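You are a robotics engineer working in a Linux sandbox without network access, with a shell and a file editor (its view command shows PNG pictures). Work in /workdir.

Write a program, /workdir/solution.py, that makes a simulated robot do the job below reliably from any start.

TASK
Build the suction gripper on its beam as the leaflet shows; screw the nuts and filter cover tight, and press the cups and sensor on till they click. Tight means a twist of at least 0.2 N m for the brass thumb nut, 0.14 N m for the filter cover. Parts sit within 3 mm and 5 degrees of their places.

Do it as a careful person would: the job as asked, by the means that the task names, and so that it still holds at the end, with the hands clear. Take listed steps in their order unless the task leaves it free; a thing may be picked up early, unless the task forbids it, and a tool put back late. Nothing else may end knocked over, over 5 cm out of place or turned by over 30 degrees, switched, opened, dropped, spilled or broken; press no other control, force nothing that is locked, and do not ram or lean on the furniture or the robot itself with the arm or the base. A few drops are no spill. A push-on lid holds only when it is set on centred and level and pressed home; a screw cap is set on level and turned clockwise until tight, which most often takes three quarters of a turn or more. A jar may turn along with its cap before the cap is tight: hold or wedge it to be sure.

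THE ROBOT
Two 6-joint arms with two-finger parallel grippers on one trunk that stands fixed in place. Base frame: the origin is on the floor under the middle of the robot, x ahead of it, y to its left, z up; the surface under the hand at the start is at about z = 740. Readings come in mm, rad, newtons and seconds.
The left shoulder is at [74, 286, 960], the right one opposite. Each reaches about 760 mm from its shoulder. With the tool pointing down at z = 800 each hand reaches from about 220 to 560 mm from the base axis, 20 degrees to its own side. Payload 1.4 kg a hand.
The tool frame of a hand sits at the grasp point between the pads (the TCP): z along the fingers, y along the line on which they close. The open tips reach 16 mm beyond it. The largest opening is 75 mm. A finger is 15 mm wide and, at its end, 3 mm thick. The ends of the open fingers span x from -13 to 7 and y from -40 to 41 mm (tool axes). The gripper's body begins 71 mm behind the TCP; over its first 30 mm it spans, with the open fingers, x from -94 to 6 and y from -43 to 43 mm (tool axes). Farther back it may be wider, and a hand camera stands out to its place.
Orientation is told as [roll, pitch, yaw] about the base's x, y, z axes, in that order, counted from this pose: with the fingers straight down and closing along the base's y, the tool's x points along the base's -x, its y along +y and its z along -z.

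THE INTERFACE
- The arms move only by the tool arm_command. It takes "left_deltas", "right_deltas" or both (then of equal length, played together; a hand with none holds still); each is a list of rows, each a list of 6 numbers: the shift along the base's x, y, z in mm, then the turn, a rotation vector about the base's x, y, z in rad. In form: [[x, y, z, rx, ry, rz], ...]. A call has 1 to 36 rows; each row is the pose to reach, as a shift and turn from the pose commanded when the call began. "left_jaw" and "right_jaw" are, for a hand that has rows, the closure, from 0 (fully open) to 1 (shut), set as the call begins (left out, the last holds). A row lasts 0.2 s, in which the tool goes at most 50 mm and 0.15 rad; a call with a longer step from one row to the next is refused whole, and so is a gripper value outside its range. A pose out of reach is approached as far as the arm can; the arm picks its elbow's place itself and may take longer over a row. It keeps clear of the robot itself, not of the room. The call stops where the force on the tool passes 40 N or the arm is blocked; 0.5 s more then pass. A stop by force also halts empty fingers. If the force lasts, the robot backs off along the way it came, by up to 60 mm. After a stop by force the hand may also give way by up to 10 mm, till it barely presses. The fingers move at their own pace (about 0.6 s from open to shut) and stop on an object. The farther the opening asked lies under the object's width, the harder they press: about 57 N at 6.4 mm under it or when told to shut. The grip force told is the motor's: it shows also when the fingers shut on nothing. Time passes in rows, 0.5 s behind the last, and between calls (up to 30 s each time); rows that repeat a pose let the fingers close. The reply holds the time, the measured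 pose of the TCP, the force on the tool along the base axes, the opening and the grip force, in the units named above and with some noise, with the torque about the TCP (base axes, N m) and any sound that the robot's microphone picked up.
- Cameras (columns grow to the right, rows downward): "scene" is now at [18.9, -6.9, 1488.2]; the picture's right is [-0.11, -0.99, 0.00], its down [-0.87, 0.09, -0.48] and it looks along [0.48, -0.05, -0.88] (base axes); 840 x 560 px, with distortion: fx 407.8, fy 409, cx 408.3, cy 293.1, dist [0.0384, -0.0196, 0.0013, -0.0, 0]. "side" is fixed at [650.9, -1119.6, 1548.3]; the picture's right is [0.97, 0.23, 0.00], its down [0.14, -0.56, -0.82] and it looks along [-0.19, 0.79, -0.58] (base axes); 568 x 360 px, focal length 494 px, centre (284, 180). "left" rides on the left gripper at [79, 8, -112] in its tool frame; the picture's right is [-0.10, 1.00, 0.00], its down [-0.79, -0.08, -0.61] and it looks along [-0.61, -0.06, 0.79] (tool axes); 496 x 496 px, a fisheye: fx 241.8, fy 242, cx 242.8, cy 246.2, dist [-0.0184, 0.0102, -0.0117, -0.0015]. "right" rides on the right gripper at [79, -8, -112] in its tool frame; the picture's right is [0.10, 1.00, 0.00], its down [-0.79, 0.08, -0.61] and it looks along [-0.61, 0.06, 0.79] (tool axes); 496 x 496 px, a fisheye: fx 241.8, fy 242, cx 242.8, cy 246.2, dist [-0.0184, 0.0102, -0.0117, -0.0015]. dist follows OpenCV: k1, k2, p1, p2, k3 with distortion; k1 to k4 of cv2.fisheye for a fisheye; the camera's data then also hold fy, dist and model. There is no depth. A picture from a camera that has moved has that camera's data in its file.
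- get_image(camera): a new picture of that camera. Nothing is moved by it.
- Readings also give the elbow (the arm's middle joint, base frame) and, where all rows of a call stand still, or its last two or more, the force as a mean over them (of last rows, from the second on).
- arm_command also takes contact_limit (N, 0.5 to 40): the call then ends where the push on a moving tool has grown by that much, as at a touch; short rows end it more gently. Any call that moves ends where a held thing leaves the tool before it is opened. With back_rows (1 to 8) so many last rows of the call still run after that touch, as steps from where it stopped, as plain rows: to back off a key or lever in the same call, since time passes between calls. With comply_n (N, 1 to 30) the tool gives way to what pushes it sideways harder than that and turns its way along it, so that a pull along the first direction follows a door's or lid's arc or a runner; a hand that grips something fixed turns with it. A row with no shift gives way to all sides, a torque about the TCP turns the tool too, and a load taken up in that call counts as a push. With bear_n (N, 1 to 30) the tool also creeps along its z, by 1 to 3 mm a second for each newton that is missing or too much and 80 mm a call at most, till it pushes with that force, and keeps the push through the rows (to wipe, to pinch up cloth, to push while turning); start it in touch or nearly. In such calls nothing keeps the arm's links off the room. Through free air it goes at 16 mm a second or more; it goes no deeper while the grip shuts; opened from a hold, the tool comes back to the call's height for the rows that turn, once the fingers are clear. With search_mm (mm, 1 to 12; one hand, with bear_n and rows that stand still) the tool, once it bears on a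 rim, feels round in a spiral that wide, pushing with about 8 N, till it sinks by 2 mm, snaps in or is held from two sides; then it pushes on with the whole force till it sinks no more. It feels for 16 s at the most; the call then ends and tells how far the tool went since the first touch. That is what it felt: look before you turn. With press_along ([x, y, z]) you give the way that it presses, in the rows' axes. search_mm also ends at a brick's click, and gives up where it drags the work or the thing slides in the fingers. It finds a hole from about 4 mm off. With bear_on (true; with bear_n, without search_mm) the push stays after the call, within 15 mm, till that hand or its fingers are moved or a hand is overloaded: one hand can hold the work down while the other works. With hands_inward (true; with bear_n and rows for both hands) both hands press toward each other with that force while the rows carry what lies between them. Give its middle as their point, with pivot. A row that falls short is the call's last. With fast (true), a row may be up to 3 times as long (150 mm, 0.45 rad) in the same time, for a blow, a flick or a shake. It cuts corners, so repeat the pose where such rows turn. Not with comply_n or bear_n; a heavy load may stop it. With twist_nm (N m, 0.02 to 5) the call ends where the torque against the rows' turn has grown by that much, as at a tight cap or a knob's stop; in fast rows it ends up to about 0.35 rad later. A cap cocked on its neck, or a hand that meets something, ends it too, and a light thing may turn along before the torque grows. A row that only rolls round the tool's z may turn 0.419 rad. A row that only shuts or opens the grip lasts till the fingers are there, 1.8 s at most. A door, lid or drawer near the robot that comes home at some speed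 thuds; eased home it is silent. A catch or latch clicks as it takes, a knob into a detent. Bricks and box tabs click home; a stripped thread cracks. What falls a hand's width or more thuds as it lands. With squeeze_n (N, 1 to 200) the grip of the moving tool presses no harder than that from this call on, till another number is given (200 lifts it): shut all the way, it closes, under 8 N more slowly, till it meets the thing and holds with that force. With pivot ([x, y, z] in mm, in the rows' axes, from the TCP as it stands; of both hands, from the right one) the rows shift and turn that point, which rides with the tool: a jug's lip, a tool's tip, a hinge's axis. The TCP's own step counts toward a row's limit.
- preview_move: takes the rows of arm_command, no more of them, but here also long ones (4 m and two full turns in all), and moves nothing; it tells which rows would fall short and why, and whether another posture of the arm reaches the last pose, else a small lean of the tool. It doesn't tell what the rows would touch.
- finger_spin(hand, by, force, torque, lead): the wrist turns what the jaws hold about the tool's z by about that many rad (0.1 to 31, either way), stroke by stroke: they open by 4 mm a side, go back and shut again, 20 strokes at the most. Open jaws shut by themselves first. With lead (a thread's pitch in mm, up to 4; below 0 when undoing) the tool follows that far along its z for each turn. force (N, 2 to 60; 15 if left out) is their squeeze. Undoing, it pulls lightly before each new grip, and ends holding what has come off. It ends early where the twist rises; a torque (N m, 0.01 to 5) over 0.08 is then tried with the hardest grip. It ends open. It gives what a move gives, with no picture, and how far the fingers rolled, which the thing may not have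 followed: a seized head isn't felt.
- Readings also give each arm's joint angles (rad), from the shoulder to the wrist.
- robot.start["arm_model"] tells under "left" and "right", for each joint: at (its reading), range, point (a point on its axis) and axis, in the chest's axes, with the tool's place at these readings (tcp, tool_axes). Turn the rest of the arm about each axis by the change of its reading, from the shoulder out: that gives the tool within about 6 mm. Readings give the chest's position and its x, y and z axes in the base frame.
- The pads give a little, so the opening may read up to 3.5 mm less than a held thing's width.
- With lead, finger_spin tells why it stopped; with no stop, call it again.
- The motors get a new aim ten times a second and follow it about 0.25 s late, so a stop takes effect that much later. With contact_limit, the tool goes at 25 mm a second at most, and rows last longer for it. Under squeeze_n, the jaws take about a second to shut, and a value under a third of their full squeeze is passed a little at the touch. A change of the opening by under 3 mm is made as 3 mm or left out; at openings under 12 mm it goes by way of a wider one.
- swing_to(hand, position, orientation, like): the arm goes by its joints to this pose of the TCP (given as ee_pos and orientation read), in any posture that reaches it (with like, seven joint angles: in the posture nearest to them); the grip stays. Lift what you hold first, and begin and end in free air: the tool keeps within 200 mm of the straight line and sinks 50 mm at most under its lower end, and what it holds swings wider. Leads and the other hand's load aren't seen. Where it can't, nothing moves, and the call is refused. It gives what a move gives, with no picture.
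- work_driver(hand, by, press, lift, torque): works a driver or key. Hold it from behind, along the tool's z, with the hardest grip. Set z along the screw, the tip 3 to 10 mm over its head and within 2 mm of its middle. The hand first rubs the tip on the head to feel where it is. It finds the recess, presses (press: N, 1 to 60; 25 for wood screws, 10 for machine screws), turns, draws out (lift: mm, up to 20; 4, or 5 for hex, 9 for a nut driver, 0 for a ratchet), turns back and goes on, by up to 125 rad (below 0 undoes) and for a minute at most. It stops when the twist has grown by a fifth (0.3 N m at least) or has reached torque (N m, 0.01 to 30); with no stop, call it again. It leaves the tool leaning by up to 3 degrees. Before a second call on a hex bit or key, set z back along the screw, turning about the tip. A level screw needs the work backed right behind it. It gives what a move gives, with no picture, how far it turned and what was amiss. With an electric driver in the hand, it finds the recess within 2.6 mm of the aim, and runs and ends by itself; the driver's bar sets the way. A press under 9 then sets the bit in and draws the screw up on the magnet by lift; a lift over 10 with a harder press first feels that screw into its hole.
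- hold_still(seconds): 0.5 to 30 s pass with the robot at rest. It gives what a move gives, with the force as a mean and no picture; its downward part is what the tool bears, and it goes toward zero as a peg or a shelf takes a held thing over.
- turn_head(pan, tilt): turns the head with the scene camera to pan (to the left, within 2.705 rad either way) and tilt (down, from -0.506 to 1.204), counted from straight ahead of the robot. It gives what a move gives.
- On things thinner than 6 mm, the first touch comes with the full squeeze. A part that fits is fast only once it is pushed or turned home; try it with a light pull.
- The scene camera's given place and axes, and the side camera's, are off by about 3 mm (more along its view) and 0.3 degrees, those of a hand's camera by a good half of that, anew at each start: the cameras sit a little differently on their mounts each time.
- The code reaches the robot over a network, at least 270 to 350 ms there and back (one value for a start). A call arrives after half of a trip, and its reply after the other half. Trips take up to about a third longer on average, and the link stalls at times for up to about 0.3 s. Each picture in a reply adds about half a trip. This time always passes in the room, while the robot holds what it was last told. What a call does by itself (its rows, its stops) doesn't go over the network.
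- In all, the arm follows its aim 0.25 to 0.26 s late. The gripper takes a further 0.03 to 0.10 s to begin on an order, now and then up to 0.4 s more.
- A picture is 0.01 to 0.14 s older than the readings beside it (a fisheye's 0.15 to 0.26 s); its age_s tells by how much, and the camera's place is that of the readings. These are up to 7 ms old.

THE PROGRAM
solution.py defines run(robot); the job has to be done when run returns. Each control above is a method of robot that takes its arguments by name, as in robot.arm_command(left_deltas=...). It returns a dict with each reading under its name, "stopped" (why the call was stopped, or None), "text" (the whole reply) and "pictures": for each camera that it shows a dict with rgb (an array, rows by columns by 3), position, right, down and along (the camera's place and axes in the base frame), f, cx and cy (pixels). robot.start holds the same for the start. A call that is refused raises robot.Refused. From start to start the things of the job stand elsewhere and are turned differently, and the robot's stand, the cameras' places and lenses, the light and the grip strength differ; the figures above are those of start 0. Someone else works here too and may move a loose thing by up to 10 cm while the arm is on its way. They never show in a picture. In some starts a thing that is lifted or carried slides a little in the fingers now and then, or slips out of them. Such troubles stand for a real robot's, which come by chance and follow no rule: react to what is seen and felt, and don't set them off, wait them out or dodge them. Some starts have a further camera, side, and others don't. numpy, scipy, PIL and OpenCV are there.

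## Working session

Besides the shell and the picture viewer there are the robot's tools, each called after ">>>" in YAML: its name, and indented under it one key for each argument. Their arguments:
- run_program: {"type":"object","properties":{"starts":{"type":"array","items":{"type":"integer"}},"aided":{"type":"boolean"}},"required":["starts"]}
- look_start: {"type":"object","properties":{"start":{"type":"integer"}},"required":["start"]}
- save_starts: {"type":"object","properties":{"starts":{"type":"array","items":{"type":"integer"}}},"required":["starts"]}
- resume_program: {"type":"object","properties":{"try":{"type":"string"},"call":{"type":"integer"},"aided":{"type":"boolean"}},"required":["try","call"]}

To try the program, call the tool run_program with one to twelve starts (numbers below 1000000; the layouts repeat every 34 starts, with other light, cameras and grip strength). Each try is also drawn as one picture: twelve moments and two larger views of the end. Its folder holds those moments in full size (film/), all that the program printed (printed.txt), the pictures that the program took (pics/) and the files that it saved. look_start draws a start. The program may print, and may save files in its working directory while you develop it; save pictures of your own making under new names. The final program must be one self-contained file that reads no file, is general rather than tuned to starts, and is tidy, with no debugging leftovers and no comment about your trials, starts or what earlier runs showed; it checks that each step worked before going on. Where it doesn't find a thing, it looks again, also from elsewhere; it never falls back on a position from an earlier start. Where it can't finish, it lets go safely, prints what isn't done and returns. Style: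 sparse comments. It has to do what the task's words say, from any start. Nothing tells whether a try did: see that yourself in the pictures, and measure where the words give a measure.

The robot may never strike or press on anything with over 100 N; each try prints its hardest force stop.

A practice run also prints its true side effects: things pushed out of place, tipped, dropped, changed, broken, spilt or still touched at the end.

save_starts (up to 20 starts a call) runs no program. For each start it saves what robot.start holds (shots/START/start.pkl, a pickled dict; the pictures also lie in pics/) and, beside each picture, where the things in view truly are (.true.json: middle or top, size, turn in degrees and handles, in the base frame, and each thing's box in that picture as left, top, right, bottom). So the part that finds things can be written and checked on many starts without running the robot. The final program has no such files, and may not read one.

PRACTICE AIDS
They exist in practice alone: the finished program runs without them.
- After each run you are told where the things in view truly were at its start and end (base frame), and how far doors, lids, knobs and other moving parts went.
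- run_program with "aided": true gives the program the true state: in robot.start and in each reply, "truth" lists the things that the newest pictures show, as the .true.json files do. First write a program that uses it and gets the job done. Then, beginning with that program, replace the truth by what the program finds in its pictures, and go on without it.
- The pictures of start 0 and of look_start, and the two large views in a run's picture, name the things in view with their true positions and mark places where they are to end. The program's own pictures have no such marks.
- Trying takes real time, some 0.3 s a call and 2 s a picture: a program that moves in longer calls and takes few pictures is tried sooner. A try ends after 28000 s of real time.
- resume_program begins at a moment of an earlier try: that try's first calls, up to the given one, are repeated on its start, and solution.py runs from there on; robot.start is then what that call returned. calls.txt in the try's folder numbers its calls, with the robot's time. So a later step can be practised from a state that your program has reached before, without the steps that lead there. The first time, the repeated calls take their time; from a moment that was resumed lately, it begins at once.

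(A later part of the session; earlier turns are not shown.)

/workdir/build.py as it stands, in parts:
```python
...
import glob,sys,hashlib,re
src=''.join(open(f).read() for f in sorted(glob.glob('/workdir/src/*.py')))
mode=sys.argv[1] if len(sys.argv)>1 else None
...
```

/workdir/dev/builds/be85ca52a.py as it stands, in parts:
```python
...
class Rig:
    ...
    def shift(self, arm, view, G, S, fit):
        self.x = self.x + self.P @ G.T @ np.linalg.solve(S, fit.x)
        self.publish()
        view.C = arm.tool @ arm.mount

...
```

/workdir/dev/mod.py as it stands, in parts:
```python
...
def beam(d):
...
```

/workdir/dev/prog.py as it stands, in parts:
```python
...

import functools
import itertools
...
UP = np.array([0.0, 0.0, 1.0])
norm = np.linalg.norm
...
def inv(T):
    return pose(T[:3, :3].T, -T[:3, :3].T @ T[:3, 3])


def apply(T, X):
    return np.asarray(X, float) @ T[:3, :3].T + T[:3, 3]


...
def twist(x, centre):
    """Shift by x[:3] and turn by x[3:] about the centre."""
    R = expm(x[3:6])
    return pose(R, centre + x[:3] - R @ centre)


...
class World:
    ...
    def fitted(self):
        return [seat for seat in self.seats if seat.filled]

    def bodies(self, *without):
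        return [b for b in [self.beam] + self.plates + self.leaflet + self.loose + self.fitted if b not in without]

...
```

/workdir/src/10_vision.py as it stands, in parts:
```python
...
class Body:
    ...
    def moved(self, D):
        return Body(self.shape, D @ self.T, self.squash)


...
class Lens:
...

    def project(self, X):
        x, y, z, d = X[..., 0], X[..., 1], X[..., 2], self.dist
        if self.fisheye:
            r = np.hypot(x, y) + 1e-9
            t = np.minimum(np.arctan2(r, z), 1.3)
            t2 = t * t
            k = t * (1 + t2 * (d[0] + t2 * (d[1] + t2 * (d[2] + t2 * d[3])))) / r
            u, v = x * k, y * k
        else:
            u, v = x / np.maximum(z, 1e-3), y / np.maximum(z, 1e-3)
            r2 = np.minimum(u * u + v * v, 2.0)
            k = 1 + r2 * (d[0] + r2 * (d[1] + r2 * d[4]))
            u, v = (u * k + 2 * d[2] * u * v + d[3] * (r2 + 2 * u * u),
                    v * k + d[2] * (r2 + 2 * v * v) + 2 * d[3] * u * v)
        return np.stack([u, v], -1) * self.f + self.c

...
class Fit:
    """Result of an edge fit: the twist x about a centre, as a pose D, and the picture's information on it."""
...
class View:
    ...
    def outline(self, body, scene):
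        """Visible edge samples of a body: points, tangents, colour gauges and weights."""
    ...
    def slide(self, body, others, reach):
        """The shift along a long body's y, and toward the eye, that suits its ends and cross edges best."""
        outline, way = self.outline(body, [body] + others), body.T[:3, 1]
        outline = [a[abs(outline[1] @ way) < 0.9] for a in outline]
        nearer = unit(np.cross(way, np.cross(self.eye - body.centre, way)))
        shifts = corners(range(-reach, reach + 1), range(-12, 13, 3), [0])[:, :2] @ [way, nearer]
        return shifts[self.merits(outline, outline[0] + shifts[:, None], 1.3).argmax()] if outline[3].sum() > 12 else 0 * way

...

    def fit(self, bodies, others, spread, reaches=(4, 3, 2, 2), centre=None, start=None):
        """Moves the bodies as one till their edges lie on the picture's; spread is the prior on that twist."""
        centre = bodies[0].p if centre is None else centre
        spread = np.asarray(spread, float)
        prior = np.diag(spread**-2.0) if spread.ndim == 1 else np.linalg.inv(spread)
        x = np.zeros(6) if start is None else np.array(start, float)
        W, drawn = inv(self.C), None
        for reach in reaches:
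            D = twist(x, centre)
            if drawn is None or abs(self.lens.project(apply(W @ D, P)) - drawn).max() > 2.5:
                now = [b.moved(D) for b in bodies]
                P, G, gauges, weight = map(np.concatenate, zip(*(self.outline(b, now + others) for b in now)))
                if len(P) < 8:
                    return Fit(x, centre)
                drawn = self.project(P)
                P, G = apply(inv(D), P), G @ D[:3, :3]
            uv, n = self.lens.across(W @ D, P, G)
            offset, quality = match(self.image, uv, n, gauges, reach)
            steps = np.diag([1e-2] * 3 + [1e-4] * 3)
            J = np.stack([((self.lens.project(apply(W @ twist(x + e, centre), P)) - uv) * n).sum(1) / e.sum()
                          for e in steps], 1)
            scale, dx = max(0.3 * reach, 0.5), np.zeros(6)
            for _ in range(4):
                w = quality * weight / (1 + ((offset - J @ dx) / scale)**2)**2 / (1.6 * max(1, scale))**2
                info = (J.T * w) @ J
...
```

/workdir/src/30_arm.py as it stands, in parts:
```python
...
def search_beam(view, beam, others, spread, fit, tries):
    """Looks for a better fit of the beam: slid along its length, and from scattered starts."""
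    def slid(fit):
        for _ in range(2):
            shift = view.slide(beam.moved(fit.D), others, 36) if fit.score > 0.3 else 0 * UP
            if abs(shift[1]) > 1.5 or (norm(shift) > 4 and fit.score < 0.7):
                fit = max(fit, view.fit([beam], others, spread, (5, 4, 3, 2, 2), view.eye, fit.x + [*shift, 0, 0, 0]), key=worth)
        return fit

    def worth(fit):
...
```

```bash
cd /workdir; cat src/50_plan.py
```

```text
# ---------------------------------------------------------------- planning

GRIP = np.array([1.0, 0, 8])    # tool axes: the middle of a hold
TIP = np.array([6.0, 0, 15.5])  # and where the shut fingers press
LEAN_STEP = rad(5)
LEANS, HEADINGS = np.arange(-7, 12) * LEAN_STEP, rad(np.arange(-180, 180, 7.5))
RELAY = 3.0                     # cost of setting a part down and taking it up again

# A handle closes along one of the part's axes, or on something round where the axis is None.
Handle = namedtuple("Handle", "point axis width cost lift", defaults=(0, 0))
HANDLES = {
    "cross arm": [Handle((0, y, 22), 0, 22, cost) for y, cost in ((0, 0), (-28, 2), (28, 2), (-56, 6), (56, 6))]
    + [Handle((0, y, 35), None, 10.6, 7) for y in (-NIPPLE_Y, NIPPLE_Y)],
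    "nut": [Handle((0, 0, 13), None, 25.5), Handle((0, 0, 13), None, 25.5, 2, 4.5)],
    "cup": [Handle((0, 0, 13), None, 22.8), Handle((0, 0, 13), None, 22.8, 2, 5.5)],
    "filter": [Handle((0, 0, 16), None, 16), Handle((0, 0, 16), None, 16, 2, 5.5)],
    "cover": [Handle((0, 0, 24), None, 29.6)],
    "sensor": [Handle((0, 0, 20), 1, 33.8), Handle((0, 0, 20), 0, 18, 0.5)],
}
Hold = namedtuple("Hold", "arm handle opening point headings costs")
Move = namedtuple("Move", "cost part hold heading lean seat spot end_heading end_lean", defaults=(None,) * 8)
NO_MOVE = Move(np.inf)


def cheapest(moves):
    return min(moves, key=lambda move: move.cost, default=NO_MOVE)


def lowest_index(costs):
    return np.unravel_index(costs.argmin(), costs.shape)


def grasp_pose(point, heading, lean, reach=GRIP):
    return tool_pose(point, heading, lean) @ pose(None, -reach)


def heading_and_lean(T):
    along = T[:3, 2] @ rz(yaw_of(T))
    return yaw_of(T), np.arctan2(along[0], -along[2])


@functools.lru_cache(None)
def hand_cloud(hand, opening):
    """Points on the fingers, the gripper's body, the camera and the wrist, in tool axes."""
    z = np.arange(16, -72, -3.0)
    back, front, thick = (np.interp(-z, -FINGER[:, 0], FINGER[:, k]) for k in (1, 2, 3))
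    fingers = [np.c_[x, s * (opening / 2 + k * thick), z] for s in (-1, 1) for x in (back, front) for k in (0, 1)]
    tips = corners((-0.5, 2, 4.5), (-opening / 2 - 1, opening / 2 + 1), [16])
    across = np.linspace(-46, 46, 11)
    body = [corners(np.linspace(-94, 13, 12), across, [-65]), corners((-94, 13), across, (-74, -83, -92, -100))]
    camera = apply(nominal_mount(SIDE[hand]), corners((-12, -4, 4, 12), (-12, -4, 4, 12), (-22, -10, 2)))
    wrist = WRIST + 58 * unit(corners(*[(-3, -1, 1, 3)] * 3))
    return np.vstack(fingers + [tips] + body + [camera, wrist]).astype(np.float32)


class Relief:
    """Height map of the table, widened by several margins."""

    MARGINS = (0, 2.5, 5, 7.5, 10)

    def __init__(self, world, without=None, ghosts=()):
        heights = world.ground()
        for body in world.bodies(without, *world.leaflet) + list(ghosts):
            draw(heights, body)
        self.levels, self.wall = [cv2.dilate(heights, disc(margin)) for margin in self.MARGINS], world.wall

    @staticmethod
    def place(poses, cloud):
        poses = poses.astype(np.float32)
        return cloud @ poses[:, :3, :3].transpose(0, 2, 1) + poses[:, None, :3, 3]

    def clearance(self, poses, cloud):
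        """Room round the cloud at each pose; room under it counts for more than room beside it."""
        X = self.place(poses, cloud)
        (i, j), z = cells(X), X[..., 2]
        room, near = np.full(z.shape, 12.0), z - self.levels[-1][i, j] < 5
        i, j, z = i[near], j[near], z[near]
        room[near] = np.min([np.hypot(max(margin - CELL / 2, 0), 2.5 * np.maximum(z - heights[i, j], 0))
                             for margin, heights in zip(self.MARGINS, self.levels)], 0)
        return np.minimum(room.min(1), 0.5 * (self.wall - X[..., 1].max(1)))

    def headroom(self, poses, cloud):
        X = self.place(poses, cloud)
        return (X[..., 2] - cv2.dilate(self.levels[-1], disc(10))[cells(X)]).min(1)


def lean_cost(lean):
    return ((lean - rad(18)) / rad(28))**2


def rate(arm, relief, point, headings, opening, reach=GRIP):
    """How awkward it is to have the hand at a point, for each heading and lean."""
    T = np.tile(np.eye(4), (len(headings), len(LEANS), 1, 1))
    T[..., :3, :3] = np.array([rz(h) for h in headings])[:, None] @ np.array([ry(-lean) @ DOWN for lean in LEANS])
    T[..., :3, 3] = point - T[..., :3, :3] @ reach
    slack = np.minimum(arm.slack(T), arm.slack(raised(T, 30)) + 0.06)
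    room = np.zeros(slack.shape)
    room[slack > 0.12] = relief.clearance(T[slack > 0.12], hand_cloud(arm.name, round(opening)))
    turn = wrap(headings - bearing(point - shoulder(arm.name)))[:, None]
    costs = lean_cost(LEANS) + (turn / rad(75))**2 + 20 * np.maximum(0.45 - slack, 0)**2 + 0.14 * np.maximum(7.5 - room, 0)**2
    return np.where(room > 1.5, costs, np.inf)


def closings(part, handle):
    """Where the fingers take a handle, and the headings at which they close level on it."""
    point, axis = apply(part.T, handle.point), part.T[:3, 2]
    point[2] = max(point[2], apply(part.T, part.shape.hull)[:, 2].min() + 12.5) + handle.lift
    if handle.axis is None:
        return point, HEADINGS if abs(axis[2]) > 0.97 else bearing(axis) + np.array([0, np.pi])
    across = part.T[:3, handle.axis]
    return point, bearing(across) + np.array([-0.5, 0.5] if abs(across[2]) < 0.25 else []) * np.pi


def tippings(part, heading):
    """Ways to set down a part held at this heading: lean steps to make, the tip that leaves it at rest, and the cost."""
    ahead, aside, up = part.T[:3, 2] @ rz(heading)
    if part.upright or abs(aside) > 0.3:
        return [(0, 0.0, 0.0)]
    ways = []
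    for rest in (0, np.pi / 2, -np.pi / 2):
        tip = wrap(np.arctan2(ahead, up) - rest)
        for steps in range(-len(LEANS) + 1, len(LEANS)):
            short = abs(tip - steps * LEAN_STEP)
            if short < rad(19) and abs(steps) <= abs(tip) / LEAN_STEP + 0.5:
                ways.append((steps, tip, (short / rad(14))**2))
    return ways


def stepped(costs, steps):
    """Costs over the leans, read so many steps further on."""
    k = np.arange(len(LEANS)) + steps
    return np.where((k >= 0) & (k < len(LEANS)), costs[..., k % len(LEANS)], np.inf)


class Planner:
    """Chooses hands, holds and places for the things as they stand now."""

    def __init__(self, world, arms):
        self.world, self.arms, self.relief, self.placings = world, arms, Relief(world), {}

    def holds(self, part, relief):
        found, best = [], np.inf
        for handle, (spare, extra) in itertools.product(HANDLES[part.kind], ((16, 0), (9, 1.5))):
            point, headings = closings(part, handle)
            extra += handle.cost
            if len(headings) == 0 or (len(headings) > 2 and best < extra + 1):
                continue
            trailing = (part.centre - point)[:2] @ [np.cos(headings), np.sin(headings)] < -15
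            for arm in self.arms:
                costs = rate(arm, relief, point, headings, handle.width + spare) + extra
                costs[np.ix_(trailing, LEANS > rad(31))] = np.inf
                if np.isfinite(costs.min()):
                    found.append(Hold(arm, handle, handle.width + spare, point, headings, costs))
                    best = min(best, costs.min())
        return found

    def effort(self, part, ghosts=()):
        """The cost of the easiest hold on a part."""
        return min([hold.costs.min() for hold in self.holds(part, Relief(self.world, part, ghosts))] + [np.inf])

    def placing(self, seat, arm, handle, turn):
        """Headings and costs for holding a part at its seat, with room to turn it to and fro."""
        key = seat, arm, handle, turn
        if key not in self.placings:
            point, headings = closings(Part(seat.kind, seat.home @ pose(rz(turn))), handle)
            costs = sum(rate(arm, self.relief, point, headings + swing, handle.width + 12) for swing in (-0.22, 0.22))
            self.placings[key] = headings, costs + 3.0 * (LEANS < 0)
        return self.placings[key]

    def ease(self, seat):
        handles = [handle for handle in HANDLES[seat.kind] if handle.cost < 3]
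        return min(self.placing(seat, arm, handle, 0)[1].min() + handle.cost for arm in self.arms for handle in handles)

    def direct(self, part, holds, seat):
        """The best way to carry a part to its seat in one hold."""
        moves = []
        for hold in holds if part.upright else ():
            if part.kind in ROUND:
                headings, costs = self.placing(seat, hold.arm, hold.handle, 0)
                total = hold.costs.min(0) + costs.min(0)
                k = total.argmin()
                moves.append(Move(total[k], part, hold, hold.headings[hold.costs[:, k].argmin()], LEANS[k],
                                  seat, None, headings[costs[:, k].argmin()], LEANS[k]))
            for turn in (0, np.pi) if hold.handle.axis is not None and hold.handle.cost < 3 else ():
                headings, costs = self.placing(seat, hold.arm, hold.handle, turn)
                i, k = lowest_index(hold.costs + costs)
                moves.append(Move(hold.costs[i, k] + costs[i, k], part, hold, hold.headings[i], LEANS[k],
                                  seat, None, headings[i], LEANS[k]))
        return cheapest(moves)

    def ghosts(self, kind, bars=None):
        """What will stand on the beam, or on some of its cross arms, by the last part of a kind."""
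        order = list(NEEDED)
        return [seat for seat in self.world.seats if not seat.filled and order.index(seat.kind) <= order.index(kind)
                and (bars is None or any(abs(seat.p[1] - bar.p[1]) < 20 for bar in bars))]

    def spots(self, without):
        """Free places on the table, and a map of the room round each cell."""
        taken = np.zeros(GRID.shape[:2], np.float32)
        for body in self.world.bodies(without) + self.ghosts("sensor"):
            draw(taken, body)
        room = cv2.distanceTransform(((taken == 0) & self.world.top).astype(np.uint8), cv2.DIST_L2, 5) * CELL
        reach = np.array([norm(GRID - shoulder(hand)[:2], axis=-1) for hand in SIDE])
        merit = np.where((room > 27) & (reach.min(0) < 620), np.minimum(room, 50) - 0.04 * abs(reach - 470).mean(0), -99)
        found = []
        while merit.max() > -99 and len(found) < 22:
            found.append(GRID[lowest_index(-merit)])
            merit[norm(GRID - found[-1], axis=-1) < 50] = -99
        return found, room

    def onward(self, part, relief, seats):
        """What it will cost to bring a part to one of the seats from where it would then rest."""
        holds, ease = self.holds(part, relief), min(map(self.ease, seats))
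        costs = [hold.costs.min() + 3 * RELAY + ease for hold in holds] + [np.inf]
        if part.upright:
            return min([c - RELAY for c in costs] + [self.direct(part, holds, seat).cost for seat in seats])
        for hold in holds:
            for heading, row in zip(hold.headings, hold.costs) if len(hold.headings) == 2 else ():
                costs += [(row + stepped(lean_cost(LEANS), steps)).min() + cost + RELAY + ease
                          for steps, tip, cost in tippings(part, heading)
                          if (ry(-tip) @ rz(-heading) @ part.T[:3, 2])[2] > 0.9]
        return min(costs)

    def puts(self, part, holds, spots):
        """Ways to set a part down elsewhere: the move, the part at rest there, and a key for its like."""
        relief, headings, tables = Relief(self.world, part), HEADINGS[::2], {}
        for hold in holds:
            spins = part.kind in ROUND and len(hold.headings) > 2
            for i in [None] if spins else np.argsort(hold.costs.min(1))[:2]:
                rows = hold.costs.argmin(0) if spins else np.full(len(LEANS), i)
                pick, heading = hold.costs[rows, np.arange(len(LEANS))], hold.headings[rows[0]]
                local = pose(rz(-heading)) @ shifted(part.T, -hold.point)
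                for steps, tip, extra in tippings(part, heading):
                    if not np.isfinite((pick + stepped(0 * LEANS, steps)).min()):
                        continue
                    tipped = pose(ry(-steps * LEAN_STEP)) @ local
                    height = round(0.5 - apply(tipped, part.shape.hull)[:, 2].min() / 2) * 2 - 1
                    rest = ry(-tip) @ local[:3, :3]
                    plain = part.kind in ROUND and rest[2, 2] > 0.9
                    for n, spot in enumerate(spots):
                        key = hold.arm, n, height, hold.opening
                        if key not in tables:
                            tables[key] = rate(hold.arm, relief, np.r_[spot, TABLE + height], headings, hold.opening)
                        total = pick + stepped(tables[key], steps) + extra + RELAY
                        for j in [lowest_index(total)[0]] if plain else np.flatnonzero(np.isfinite(total.min(1))):
                            k, R = total[j].argmin(), rz(headings[j])
                            move = Move(total[j, k], part, hold, hold.headings[rows[k]], LEANS[k],
                                        None, spot, headings[j], LEANS[k] + steps * LEAN_STEP)
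                            xy = spot + R[:2] @ apply(tipped, part.shape.centre)
                            yield move, R @ rest, xy, (n, plain or tuple(np.round(5 * R @ rest)[:, 1:].flat))

    def relocation(self, part, holds, seats, in_the_way=False):
        """The best way to set a part down where it is easier to take to one of the seats."""
        later, (spots, room) = Relief(self.world, part, self.ghosts(part.kind)), self.spots(None if in_the_way else part)
        outline, ease = part.shape.edges(UP)[0], min(map(self.ease, seats))
        best, known, staying = NO_MOVE, {}, self.onward(part, later, seats)
        for move, R, xy, key in sorted(self.puts(part, holds, spots), key=lambda put: put[0].cost):
            if move.cost + ease >= best.cost:
                break
            if move.cost + ease + (RELAY + 2) * (R[2, 2] < 0.9) >= best.cost:
                continue
            if key not in known:
                there = self.world.resting(part.kind, R, xy)
                free = room[cells(apply(there.T, outline))].min()
                known[key] = self.onward(there, later, seats) + (max(36 - free, 0) / 14)**2 if free > 10 else np.inf
            if known[key] < staying - 1 or in_the_way:
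                best = cheapest([best, move._replace(cost=move.cost + known[key])])
        return best

    def open_seats(self, kind):
        return [seat for seat in self.world.seats if seat.kind == kind and not seat.filled]

    def clearing(self, part):
        return self.relocation(part, self.holds(part, Relief(self.world, part)), self.open_seats(part.kind), True)

    def unloading(self, arm, part, handle):
        """The best way to set down a part that is in the hand."""
        heading, lean = heading_and_lean(arm.tool)
        costs = np.where(abs(LEANS - lean) == abs(LEANS - lean).min(), 0, np.inf)[None]
        hold = Hold(arm, handle, handle.width + 14, apply(arm.tool, GRIP), np.array([heading]), costs)
        return self.relocation(part, [hold], self.open_seats(part.kind), True)

    def next_move(self, kind):
        parts, seats = [part for part in self.world.loose if part.kind == kind], self.open_seats(kind)
        holds = [self.holds(part, Relief(self.world, part)) for part in parts]
        effort = np.array([min([hold.costs.min() for hold in ways] + [200]) for ways in holds])
        direct = [[self.direct(part, ways, seat) for seat in seats] for part, ways in zip(parts, holds)]
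        relayed = effort[:, None] + RELAY + np.minimum([self.ease(seat) for seat in seats], 200)
        costs = np.minimum([[move.cost for move in row] for row in direct], relayed + 1.5)
        due = np.array([seat.p[0] > max(other.p[0] for other in seats) - 50 for seat in seats])
        urge = np.zeros(len(parts))
        if kind == "cross arm":
            urge = np.minimum([self.effort(part, self.ghosts(kind)) for part in parts], effort + 20) - effort
        pairs = [(i, j) for i, j in zip(*linear_sum_assignment(costs * (1 + 0.2 * due)))]
        for i, j in sorted(pairs, key=lambda p: (not due[p[1]], costs[p] - urge[p[0]])):
            move = direct[i][j]
            if move.cost > relayed[i, j] + 0.5:
                move = cheapest([move, self.relocation(parts[i], holds[i], [seats[j]])])
            if np.isfinite(move.cost):
                return self.rescue(move) or move
        return cheapest(self.clearing(other) for part in parts for other in self.world.loose
                        if other is not part and norm(other.centre - part.centre) < other.shape.radius + 50)

    def rescue(self, move):
        """A move for a part that this cross arm and what goes on it would shut in."""
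        if move.seat is None or move.part.kind != "cross arm":
            return None
        bars = [seat for seat in self.world.fitted if seat.kind == "cross arm"] + [move.seat]
        for part in sorted(self.world.loose, key=lambda part: part.p[0]):
            if part is not move.part and part.centre[0] > self.world.beam.p[0] - 150:
                later = self.effort(part, self.ghosts(part.kind, bars))
                if later > 4 and later > self.effort(part) + 1.5:
                    clearing = self.clearing(part)
                    if np.isfinite(clearing.cost):
                        return clearing
        return None

    def stance(self, point, opening, reach=GRIP, without=None):
        """The best hand for a point, with its heading and lean."""
        relief = Relief(self.world, without)
        tables = [rate(arm, relief, point, HEADINGS, opening, reach) for arm in self.arms]
        n, i, k = lowest_index(np.array(tables))
        if not np.isfinite(tables[n][i, k]):
            raise Trouble("no hand reaches there")
        return self.arms[n], HEADINGS[i], LEANS[k]

    def sweep(self, seat, opening):
        """The best hand and lean for screwing a part, and the headings between which it turns."""
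        relief, point, best = Relief(self.world, seat), apply(seat.home, HANDLES[seat.kind][0].point), (np.inf,)
        for arm in self.arms:
            costs = rate(arm, relief, point, HEADINGS, opening) + 3.0 * (LEANS < 0)
            for steps in range(3, 17):
                window = np.array([np.roll(costs, -n, 0) for n in range(steps + 1)])
                total = window.max(0) + window.mean(0) + 3 * (16 / steps - 1)
                i, k = lowest_index(total)
                if total[i, k] < best[0]:
                    best = total[i, k], arm, LEANS[k], HEADINGS[i] + steps * rad(7.5), HEADINGS[i]
        if not np.isfinite(best[0]):
            raise Trouble(f"no room to turn the {seat.kind}")
        return best[1:]
```

```bash
cd /workdir; python3 - <<'E'
import re
p='src/10_vision.py'; s=open(p).read()
s=s.replace('''    def project(self, X):
        return self.lens.project(apply(inv(self.C), X))
''','''    def displaced(self, D):
        """The view as it would be if the whole room were moved by D."""
        view = copy.copy(self)
        view.C = inv(D) @ self.C
        return view

    def project(self, X):
        return self.lens.project(apply(inv(self.C), X))
''')
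s=s.replace('''    def fit(self, bodies, others, spread, reaches=(4, 3, 2, 2), centre=None, start=None):
        """Moves the bodies as one till their edges lie on the picture's; spread is the prior on that twist."""
        centre = bodies[0].p if centre is None else centre
''','''    def fit(self, body, others, spread, reaches=(4, 3, 2, 2), centre=None, start=None, room=False):
        """Moves a body, or the room with it, till its edges lie on the picture's; spread is the prior on that twist."""
        centre = body.p if centre is None else centre
''')
s=s.replace('''                now = [b.moved(D) for b in bodies]
                P, G, gauges, weight = map(np.concatenate, zip(*(self.outline(b, now + others) for b in now)))
                if len(P) < 8:
                    return Fit(x, centre)
                drawn = self.project(P)
                P, G = apply(inv(D), P), G @ D[:3, :3]
''','''                view, now = (self.displaced(D), body) if room else (self, body.moved(D))
                P, G, gauges, weight = view.outline(now, [now] + others)
                if len(P) < 8:
                    return Fit(x, centre)
                drawn = view.project(P)
                if not room:
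                    P, G = apply(inv(D), P), G @ D[:3, :3]
''')
open(p,'w').write(s)
p='src/00_geom.py'; s=open(p).read()
s=s.replace("import functools","import copy\nimport functools")
open(p,'w').write(s)
import glob
for p in glob.glob('src/*.py')+glob.glob('dev/*.py'):
    if p.endswith('prog.py'): continue
    s=open(p).read()
    t=re.sub(r'\.fit\(\[(\w+)\], ', r'.fit(\1, ', s)
    if t!=s: open(p,'w').write(t); print(p)
E
grep -n "\.fit(" src/*.py dev/hook.py dev/replay.py; cat src/40_world.py | sed -n 1,400p | wc -l; cat tmp/r1.py dev/replay.py
```

```text
src/40_world.py
src/10_vision.py
src/60_job.py
src/30_arm.py
dev/lib.py
src/10_vision.py:407:        fit = view.fit(body, others, S, reaches, body.centre)
src/30_arm.py:299:        fit, unsure = view.fit(beam, others, S, (6, 4, 3, 2, 2), view.eye), np.diag(S)[3:].max() > 0.012**2
src/30_arm.py:309:                fit = view.fit(beam, others, S, (4, 3, 2, 2), view.eye)
src/30_arm.py:348:                fit = max(fit, view.fit(beam, others, spread, (5, 4, 3, 2, 2), view.eye, fit.x + [*shift, 0, 0, 0]), key=worth)
src/30_arm.py:356:        best = max(best, slid(view.fit(beam, others, spread, (6, 5, 4, 3, 2, 2), view.eye, start)), key=worth)
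src/30_arm.py:378:        fit = view.fit(beam, [], [10, 10, 3, 0.004, 0.004, 0.02], (4, 3, 2, 2, 2))
src/40_world.py:266:        gone = [p for p in near if self.absent(view, p, view.fit(p, self.around(p), spread, (5, 3, 2), p.centre))]
src/60_job.py:182:        fit = view.fit(part, others, S, (6, 4, 3, 2, 2), part.centre)
src/60_job.py:185:            wide = view.fit(part, others, S, (14, 10, 6, 4, 3, 2, 2), part.centre)
src/60_job.py:209:            fit = view.fit(bar, self.world.around(bar) + [part], [0.3, 0.3, 0.1, 0.003, 0.003, 0.02], (4, 3, 2, 2))
src/60_job.py:216:        fit = view.fit(part, others, S, (5, 3, 2, 2), part.centre)
src/60_job.py:222:            slid = max((view.fit(part, others, S, (10, 7, 5, 3, 2, 2), part.centre, x) for x in starts), key=lambda f: f.score)
src/60_job.py:241:        fit = max((view.fit(seat, others, spread, (5, 3, 2, 2), start=x) for x in starts), key=lambda f: f.score)
268
import sys;sys.path.insert(0,'/workdir/dev')
from replay import *
import prog;N=prog.note;prog.note=lambda *a:N(*a) if "search" in a[0] else None
for run in sys.argv[1:]:
    job,g=replay(run,38);out=[];t=time.time()
    for i,a,r in g:
        v=job.look(a);f=v.fit([job.world.beam],[],[.1]*3+[1e-4]*3,(2,),v.eye);out.append(f'{a.name[0]}{v.score:.2f}/{f.count:.0f}')
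    print(run,' '.join(out),round(time.time()-t,1))
    for a in job.arms: print('    ',np.degrees(a.errors[:6]),a.base)
"""replay(run, n) yields (call index, arm, reply) for each hand picture of a recorded run"""
import sys;sys.path.insert(0,'/workdir/dev')
from prog import *
class Stub:
    def __init__(s,start): s.start=start;s.next=None
    def get_image(s,camera): return s.next
def records(run):
    f=open(f'/workdir/runs/{run}/calls.pkl','rb')
    while True:
        try: yield pickle.load(f)
        except EOFError: return
def replay(run,n):
    it=records(run);start=next(it)[2];robot=Stub(start);job=Job(robot)
    score,beam=find_beam(View(start['pictures']['scene']));job.world=World(beam)
    for a in job.arms:
        s,seat=a.seat_camera(View(start['pictures'][a.name]));a.seat=seat if s>.35 else a.seat
    def gen():
        for i,(name,kw,r) in enumerate(it,1):
            if i>n: return
            for a in job.arms:
                if a.name+'_deltas' in kw: a.take(r)
            if name=='get_image' and kw['camera'] in SIDE:
                robot.next=r;yield i,job.arms[list(SIDE).index(kw['camera'])],r
    return job,gen()
```

```bash
cd /workdir; python3 - <<'E'
p='src/30_arm.py'; s=open(p).read()
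s=s.replace("(6, 4, 3, 2, 2), view.eye), np.diag","(6, 4, 3, 2, 2), view.eye, room=True), np.diag")
s=s.replace("fit = view.fit(beam, others, S, (4, 3, 2, 2), view.eye)","fit = view.fit(beam, others, S, (4, 3, 2, 2), view.eye, room=True)")
s=s.replace('''            shift = view.slide(beam.moved(fit.D), others, 36) if fit.score > 0.3 else 0 * UP
            if abs(shift[1]) > 1.5 or (norm(shift) > 4 and fit.score < 0.7):
                fit = max(fit, view.fit(beam, others, spread, (5, 4, 3, 2, 2), view.eye, fit.x + [*shift, 0, 0, 0]), key=worth)
        return fit
''','''            shift = view.displaced(fit.D).slide(beam, others, 36) if fit.score > 0.3 else 0 * UP
            if abs(shift[1]) > 1.5 or (norm(shift) > 4 and fit.score < 0.7):
                fit = max(fit, fitted(fit.x + [*shift, 0, 0, 0], (5, 4, 3, 2, 2)), key=worth)
        return fit
''')
s=s.replace('''    def slid(fit):
''','''    def fitted(start, reaches):
        return view.fit(beam, others, spread, reaches, view.eye, start, room=True)

    def slid(fit):
''')
s=s.replace("slid(view.fit(beam, others, spread, (6, 5, 4, 3, 2, 2), view.eye, start))","slid(fitted(start, (6, 5, 4, 3, 2, 2)))")
open(p,'w').write(s)
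E
sed -i 's/v.fit(\[job.world.beam\]/v.fit(job.world.beam/' tmp/r1.py; python3 build.py; (python3 tmp/r1.py 033_start{1,11,16,2,4} > tmp/o1.txt &  python3 tmp/r1.py 033_start7 034_start{7,0,10,8} > tmp/o2.txt; wait); grep -v search tmp/o1.txt tmp/o2.txt -h
```

```text
033_start1 r0.89/439 r0.83/298 r0.86/414 r0.81/529 r0.85/587 r0.83/491 r0.84/755 l0.88/411 l0.84/308 l0.86/355 l0.86/443 l0.78/500 l0.84/374 l0.80/728 1.2
     [ 0.21  0.06 -0.85  1.55 -0.17 -3.1 ] [1.55 7.99 0.9 ]
     [-0.12  0.88 -1.26  5.05  0.11 -3.96] [13.96  6.38  0.8 ]
033_start11 r0.87/482 r0.84/283 r0.86/298 r0.83/529 r0.83/592 r0.83/506 r0.83/753 l0.87/436 l0.79/301 l0.87/282 l0.80/444 l0.79/498 l0.85/393 l0.81/720 1.0
     [-0.19 -0.05 -0.1   1.12 -1.96  0.35] [5.77 4.41 0.96]
     [-1.03  0.41 -0.43  3.13 -1.83  2.27] [ 7.17 -4.22  0.51]
033_start16 r0.90/540 r0.84/324 r0.87/445 r0.85/530 r0.87/591 r0.83/426 r0.84/740 l0.89/503 l0.82/331 l0.86/365 l0.85/449 l0.85/496 l0.85/319 l0.83/689 1.1
     [ 0.69  0.27 -1.01  2.34  2.25 -0.38] [3.74 5.37 1.11]
     [ 0.61 -0.1  -1.12 -0.7   1.39 -3.65] [-9.06  7.9   0.9 ]
033_start2 r0.88/504 r0.85/306 r0.85/400 r0.82/527 r0.82/594 r0.84/486 r0.84/739 l0.88/523 l0.80/325 l0.86/377 l0.83/444 l0.78/487 l0.82/334 l0.85/705 1.3
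     [ 0.87 -0.67 -1.37 -3.44 -0.38  4.93] [-15.19   5.57   0.36]
     [-0.17  0.05 -1.12 -0.78  0.29  0.77] [-6.25 -4.94  1.03]
033_start4 r0.87/496 r0.83/296 r0.85/378 r0.83/531 r0.83/591 r0.83/505 r0.82/752 l0.87/459 l0.84/303 l0.85/336 l0.83/443 l0.81/501 l0.87/394 l0.85/745 1.0
     [ 0.05 -0.01 -0.5   0.98 -0.13 -0.55] [4.38 6.24 0.84]
     [-0.71 -0.33 -0.41 -1.19 -0.55  2.64] [-7.39  4.87  0.61]
033_start7 r0.82/467 r0.77/280 r0.79/372 r0.77/534 r0.80/586 r0.83/499 r0.82/750 l0.82/447 l0.78/294 l0.87/326 l0.81/445 l0.81/506 l0.83/390 l0.78/740 3.2
     [-0.31  0.11 -0.31  1.5   0.24  1.86] [-3.7  -2.29  1.88]
     [ 0.29  0.26 -1.46 -1.58  0.03 -0.12] [-20.01  -4.43   1.15]
034_start7 r0.82/465 r0.75/284 r0.80/343 r0.79/558 r0.81/549 r0.83/514 r0.82/752 r0.82/372 r0.79/550 r0.81/753 l0.82/449 l0.78/295 l0.85/327 l0.79/456 l0.81/426 l0.82/387 l0.79/719 l0.80/531 3.5
     [-0.1   0.48 -1.12  2.19  0.32  2.06] [-3.05 -0.52  1.39]
     [ 0.37 -1.22 -1.82 -3.21  0.23 -0.11] [-17.7   -2.87   1.69]
034_start0 r0.84/486 r0.85/278 r0.86/270 r0.82/536 r0.83/540 r0.82/504 r0.80/748 l0.85/472 l0.82/299 l0.85/332 l0.80/452 l0.81/439 l0.84/392 l0.79/718 l0.85/390 l0.84/358 1.4
     [ 0.22  0.1  -0.93 -0.8   2.15 -0.45] [-9.31 -0.71  1.34]
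     [-0.35  0.3  -0.72  2.02 -1.19  5.18] [ 4.01 -2.48  0.75]
034_start10 r0.89/489 r0.85/285 r0.86/295 r0.85/560 r0.86/540 r0.82/507 r0.83/753 l0.86/435 l0.82/299 l0.85/282 l0.84/454 l0.76/432 l0.82/394 l0.82/718 r0.80/296 r0.75/289 1.1
     [-0.79  0.28 -0.21  2.52 -2.01 -1.05] [8.68 2.54 0.64]
     [ 0.23  0.08 -0.07  0.89  1.33  1.06] [ 0.49 -3.66  0.73]
034_start8 r0.87/494 r0.83/294 r0.77/417 r0.81/547 r0.83/544 r0.84/483 r0.84/700 l0.84/446 l0.81/313 l0.78/355 l0.81/450 l0.80/447 l0.85/366 l0.82/717 l0.77/479 l0.74/332 l0.75/464 l0.75/394 1.5
     [-0.55 -0.65 -0.03 -1.67 -2.01 -0.3 ] [-12.89  10.42   2.24]
     [ 0.76 -0.16 -0.85 -0.02  1.35 -1.47] [-4.56  6.95  0.75]
```

```bash
cd /workdir; cat src/40_world.py
```

```text
# ---------------------------------------------------------------- the table

CELL = 2.5
GRID = np.stack(np.meshgrid(np.arange(100, 1020, CELL), np.arange(-620, 620, CELL), indexing="ij"), -1)
PLATFORM = 160, 865     # front edge and top of the platform that carries the arms
OTHER, WOOD, GREY, GOLD, RED, BLUE = range(6)
KINDS_BY_TINT = {BLUE: ["cross arm"], GOLD: ["nut", "sensor"], RED: ["cup"], GREY: ["cover", "filter"]}
TILTS = {"nut": (45, 90, 135), "cup": (80,), "filter": (90,), "cover": (90,)}


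def cells(X):
    ij = np.clip(np.round((X[..., :2] - GRID[0, 0]) / CELL).astype(int), 0, np.array(GRID.shape[:2]) - 1)
    return ij[..., 0], ij[..., 1]


def disc(radius):
    n = int(radius / CELL + 0.5)
    return (np.hypot(*np.mgrid[-n:n + 1, -n:n + 1]) * CELL <= radius + 0.5).astype(np.uint8)


def tint_of(colour):
    r, g, b = np.moveaxis(colour, -1, 0)
    rules = [(r > 1.6 * g + 4, RED), (b > 1.5 * r + 6, BLUE), ((g > 1.6 * b + 4) & (r > g), GOLD),
             (b > 0.84 * r, GREY), (g > 70, WOOD)]
    return np.select(*zip(*rules), OTHER).astype(np.uint8)


class Level:
    """What some views show at each cell of a level, apart from the bodies already known."""

    def __init__(self, views, height, area, known, top):
        self.views, self.area = views, area
        self.points = np.c_[GRID[area], np.full(area.sum(), TABLE + height)]
        self.tints, self.greens, self.weights = [], [], []
        for view in views:
            uv = np.zeros(GRID.shape)
            uv[area] = view.project(self.points)
            colour = sample(view.image, uv)[area]
            self.tints.append(tint_of(colour))
            self.greens.append(colour[:, 1].copy())
            D = self.points - view.eye
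            far, ground = norm(D, axis=1), self.points - D * (height - 1) / D[:, 2:]
            self.weights.append(view.shows(self.points) * np.minimum(280 / far, 1.4)**3 * (far < 560) * top[cells(ground)])
        self.doubt = 0.02 + 0.12 * sum(self.weights)
        self.explain(known)

    def explain(self, bodies):
        for view, tints, greens, weights in zip(self.views, self.tints, self.greens, self.weights):
            k = np.flatnonzero(weights)
            D = self.points[k] - view.eye
            depth, colour, who = cast(bodies, view.eye, unit(D))
            k, far, depth, colour = (a[who != -1] for a in (k, norm(D, axis=1), depth, colour))
            alike = (tints[k] != GREY) | ((greens[k] > 0.58 * colour[:, 1]) & (greens[k] < 1.25 * colour[:, 1]))
            weights[k[(depth < far) | ((tint_of(colour) == tints[k]) & alike)]] = 0

    def share(self, tint):
        votes = np.zeros(self.area.shape, np.float32)
        votes[self.area] = sum(w * (t == tint) for t, w in zip(self.tints, self.weights)) / (sum(self.weights) + self.doubt)
        return votes


def find_rectangle(votes, width, length, yaws, rim=8):
    """The rectangle that stands out best from its rim: how well, and its pose on the table."""
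    n = int((np.hypot(width, length) / 2 + rim) / CELL) + 1
    spots, best = np.moveaxis(np.mgrid[-n:n + 1, -n:n + 1], 0, -1) * CELL, (-1, None)
    for yaw in yaws:
        out = (abs(spots @ rz(yaw)[:2, :2]) - [width / 2, length / 2]).max(-1)
        inner = np.clip(0.5 - out / CELL, 0, 1)
        ring = np.clip(0.5 - (out - rim) / CELL, 0, 1) - inner
        merit = cv2.filter2D(votes, -1, inner / inner.sum() - 0.7 * ring / ring.sum(), borderType=cv2.BORDER_CONSTANT)
        ij = np.unravel_index(merit.argmax(), merit.shape)
        if merit[ij] > best[0]:
            best = merit[ij], pose(rz(yaw), (*GRID[ij], TABLE))
    return best


def draw(heights, body):
    """Raises a height map to the top of each of the body's solids."""
    for solid in body.shape.solids:
        X = apply(body.T, solid.hull)
        lo, hi = cells(X.min(0) - CELL), cells(X.max(0) + CELL)
        patch = heights[lo[0]:hi[0] + 1, lo[1]:hi[1] + 1]
        outline = cv2.convexHull(np.round((X[:, :2] - GRID[lo])[:, ::-1] / CELL * 16).astype(np.int32))
        inside = cv2.fillConvexPoly(np.zeros(patch.shape, np.uint8), outline, 1, shift=4) > 0
        patch[inside] = np.maximum(patch[inside], X[:, 2].max())


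class World:
    def __init__(self, beam):
        self.beam, self.seats = beam, seats_on(beam)
        self.plates, self.leaflet, self.loose = [], [], []
        self.top, self.wall = np.ones(GRID.shape[:2], bool), np.inf

    @property
    def fitted(self):
        return [seat for seat in self.seats if seat.filled]

    def bodies(self, *without):
        return [b for b in [self.beam] + self.plates + self.leaflet + self.loose + self.fitted if b not in without]

    def around(self, body, reach=150):
        return [b for b in self.bodies(body) if norm(b.centre - body.centre) < b.shape.radius + body.shape.radius + reach]

    def missing(self, kind):
        return max(NEEDED[kind] - sum(p.kind == kind for p in self.loose + self.fitted), 0)

    def ground(self):
        """Heights of the table, the robot's own platform and the leaflet."""
        heights = np.where(GRID[..., 0] < PLATFORM[0], PLATFORM[1], TABLE).astype(np.float32)
        for body in self.leaflet:
            foot = (GRID - body.p[:2]) @ rz(yaw_of(body.T))[:2, :2]
            under = (foot[..., 0] > -3) & (abs(foot[..., 1]) < body.shape.hull[:, 1].max() + 3)
            heights[under] += np.minimum((foot[under, 0] + 3) * np.tan(LEAFLET_SLOPE), 270)
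        return heights

    def map_table(self, views):
        """Finds the table's top, the leaflet and the plates."""
        everywhere = np.ones(GRID.shape[:2], bool)
        level = Level(views, 1, everywhere, [self.beam], everywhere)
        wood, grey = level.share(WOOD), level.share(GREY)
        _, labels, stats, _ = cv2.connectedComponentsWithStats(cv2.erode((wood > 0.5).astype(np.uint8), disc(4)))
        outline = cv2.findNonZero((labels == 1 + stats[1:, cv2.CC_STAT_AREA].argmax()).astype(np.uint8))
        self.top = cv2.dilate(cv2.fillConvexPoly(np.zeros(wood.shape, np.uint8), cv2.convexHull(outline), 1), disc(4)) > 0
        self.wall = GRID[self.top][:, 1].max()
        foot = np.minimum(np.roll(grey, -2, 0), np.roll(wood, 3, 0)) * (abs(GRID[..., 0] - self.beam.p[0] - 150) < 120)
        merit, T = find_rectangle(foot, 8, 420, rad(np.arange(-20, 20.1, 0.5)))
        note('leaflet',merit,T[:3,3])
        self.leaflet = [Body(LEAFLET, T @ pose(ry(-LEAFLET_SLOPE), (-4, 0, 0)))] if merit > 0.25 else []
        votes, self.plates = Level(views, PLATE_TOP, self.top, [self.beam] + self.leaflet, self.top).share(GREY), []
        for shape in PLATES:
            merit, T = find_rectangle(votes, *np.ptp(shape.hull, axis=0)[:2], rad(np.arange(0, 180, 3)))
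            if merit > 0.5:
                plate = Body(shape, T)
                locate(self.best_views(views, plate.centre, 4), plate, self.bodies(), [2, 2, 0.01, 1e-4, 1e-4, 0.03], (4, 3, 2))
                self.plates.append(plate)
                footprint = np.zeros_like(votes)
                draw(footprint, plate)
                votes[footprint > 0] = 0

    def best_views(self, views, point, count, without=None):
        """The nearest views with a free sight of the point, from different sides."""
        ring = point + corners((-12, 12), (-12, 12), (0, 8))
        known, ranked, chosen = self.bodies(without), [], []
        for view in views:
            far = norm(ring - view.eye, axis=1)
            clear = view.shows(ring) & (cast(known, view.eye, unit(ring - view.eye))[0] > far - 10)
            if clear.mean() > 0.6:
                ranked.append((clear.mean()**2 / far.mean(), view))
        while ranked and len(chosen) < count:
            ranked.sort(key=lambda r: r[0])
            chosen.append(ranked.pop()[1])
            way = unit(chosen[-1].eye - point)
            ranked = [(w * min(1, 0.55 + 0.6 * norm(unit(v.eye - point) - way)), v) for w, v in ranked]
        return chosen

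    def resting(self, kind, R, xy):
        """A part turned by R with its middle over xy, on the table or on a plate."""
        shape = SHAPES[kind]
        on_plate = any(p.shape.distance(apply(inv(p.T), [[*xy, TABLE + 4]]))[0] < 0 for p in self.plates)
        z = TABLE + PLATE_TOP * on_plate - (shape.hull @ R[2]).min()
        return Part(kind, pose(R, (*(xy - R[:2] @ shape.centre), z)))

    def guesses(self, kind, xy, yaw, usual):
        """Ways in which a part may rest, each with the spread of its fit."""
        flat, turning, free = [5, 5, 0.01, 1e-4, 1e-4, 1e-4], [5, 5, 0.01, 1e-4, 1e-4, 0.2], [5, 5, 2, 0.15, 0.15, 0.25]
        ways = [rz(a) for a in np.arange(12) * np.pi / 6]
        if kind == "cross arm":
            turns = [(rz(yaw), turning)] if usual else [(rz(yaw) @ ry(rad(a)), free) for a in (90, -90, 110, -110)]
        elif kind == "sensor":
            faces = (ry(np.pi / 2), np.eye(3)) if usual else (rx(np.pi / 2), rx(np.pi))
            turns = [(R @ face, turning) for face in faces for R in ways[:6 if abs(face[2, 2]) > 0.5 else 12]]
        elif usual:
            turns = [(np.eye(3), flat)]
        else:
            turns = [(R @ ry(rad(a)), free) for a in TILTS[kind] for R in ways] + [(rx(np.pi), flat)] * (kind != "filter")
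        return [(self.resting(kind, R, xy), spread) for R, spread in turns]

    def identify(self, views, kinds, xy, yaw=0.0, without=None):
        """The kind and pose that best explain the edges round a spot: score and part."""
        views = self.best_views(views, np.r_[xy, TABLE + 12], 3, without)
        others = [b for b in self.bodies(without) if norm(b.centre[:2] - xy) < b.shape.radius + 150]
        best = (0.0, None)
        for usual in (True, False):
            for kind in kinds if best[0] < 0.7 else ():
                tried = [(locate(views[:1], part, others, spread, (6, 4, 3, 2)), part, spread)
                         for part, spread in self.guesses(kind, xy, yaw, usual)]
                for _, part, spread in sorted(tried, key=lambda t: -t[0])[:6]:
                    locate(views[::-1], part, others, spread, (4, 3, 2))
                    score = locate(views, part, others, np.minimum(spread, [1, 1, 1, 0.05, 0.05, 0.05]), (3, 2))
                    score -= 0.1 * (not usual) + 0.06 * max(abs(self.support_gap(part, others)) - 1.5, 0)
                    best = max(best, (score, part), key=lambda b: b[0])
        return best

    @staticmethod
    def support_gap(part, others):
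        """How far a part floats over what is under and round it; below 0 where it overlaps."""
        X = apply(part.T, np.vstack([part.shape.hull, part.shape.centre]))
        return min([X[:, 2].min() - TABLE] + [b.shape.distance(apply(inv(b.T), X)).min() for b in others])

    def search(self, views):
        """Adds the parts that the views show and that are not yet known."""
        taken = np.zeros(self.top.shape, np.float32)
        for body in self.leaflet:
            draw(taken, body)
        taken = cv2.dilate(taken, disc(6))
        draw(taken, self.beam)
        top = cv2.erode(self.top.astype(np.uint8), disc(3)) > 0
        area = top & (taken == 0) & (GRID[..., 0] < 860)
        level, found = Level(views, 12, area, self.bodies(), top), []
        for tint in KINDS_BY_TINT:
            found += self.search_level(level, tint)
        if len(views) > 1 and (self.missing("filter") or self.missing("cover")):
            found += self.search_level(Level(views, 22, area, self.bodies(), top), GREY)
        return found

    def search_level(self, level, tint):
        kinds, found = KINDS_BY_TINT[tint], []
        taken, spot = np.zeros(GRID.shape[:2], np.float32), disc(7)
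        for part in self.loose:
            draw(taken, part)
        untried = (cv2.dilate(taken, disc(4)) == 0).astype(np.float32)
        for _ in range(NEEDED[kinds[0]] + 5):
            votes = level.share(tint) * untried
            dense = cv2.filter2D(votes, -1, spot / spot.sum())
            if dense.max() < (0.4 if tint == GREY else 0.5) or (tint == GREY and not any(map(self.missing, kinds))):
                break
            if tint == BLUE:
                merit, T = find_rectangle(votes, 22, 140, rad(np.arange(0, 180, 6)))
                xy, yaw = T[:2, 3], yaw_of(T)
                if merit < 0.3:
                    break
            else:
                xy, yaw = GRID[np.unravel_index(dense.argmax(), dense.shape)], 0.0
                for _ in range(4):
                    w = (votes > 0.6 * dense.max()) * (norm(GRID - xy, axis=-1) < 24) + 1e-12
                    xy = np.tensordot(w, GRID, 2) / w.sum()
            score, part = self.identify(level.views, kinds, xy, yaw)
            note('  blob', kinds, xy, float(dense.max()), score, part and (part.kind, part.centre.round(1), round(np.degrees(tilt_of(part.T)))))
            untried[norm(GRID - xy, axis=-1) < 20] = 0
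            if score + 0.4 * dense.max() > 0.62:
                self.loose.append(part)
                found.append(part)
                level.explain([part])
        return found

    def absent(self, view, part, fit):
        """Whether a view shows plainly that the part is not where it was."""
        if fit.count < 15 or fit.score > 0.4:
            return False
        points = apply(fit.D @ part.T, part.shape.centre + 0.6 * (part.shape.edges(UP)[0] - part.shape.centre))
        points = points[view.shows(points)]
        _, colour, who = cast([part.moved(fit.D)] + self.around(part), view.eye, unit(points - view.eye))
        if (who == 0).sum() < 20:
            return False
        seen = sample(view.image, view.project(points[who == 0])[None])[0]
        agree = np.mean(tint_of(seen) == tint_of(colour[who == 0]))
        note('   absent?', part.kind, part.centre, fit.score, fit.count, agree)
        return agree < 0.5 or fit.score < 0.08

    def recheck(self, view, point, without):
        """Forgets the parts near a point that have been moved. Returns whether there were any."""
        near = [p for p in self.loose if p is not without and norm(p.centre - point) < 130 + p.shape.radius]
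        spread = [2.5, 2.5, 1.0, 1e-4, 1e-4, 0.03]
        gone = [p for p in near if self.absent(view, p, view.fit(p, self.around(p), spread, (5, 3, 2), p.centre))]
        self.loose = [p for p in self.loose if p not in gone]
        return bool(gone)
```

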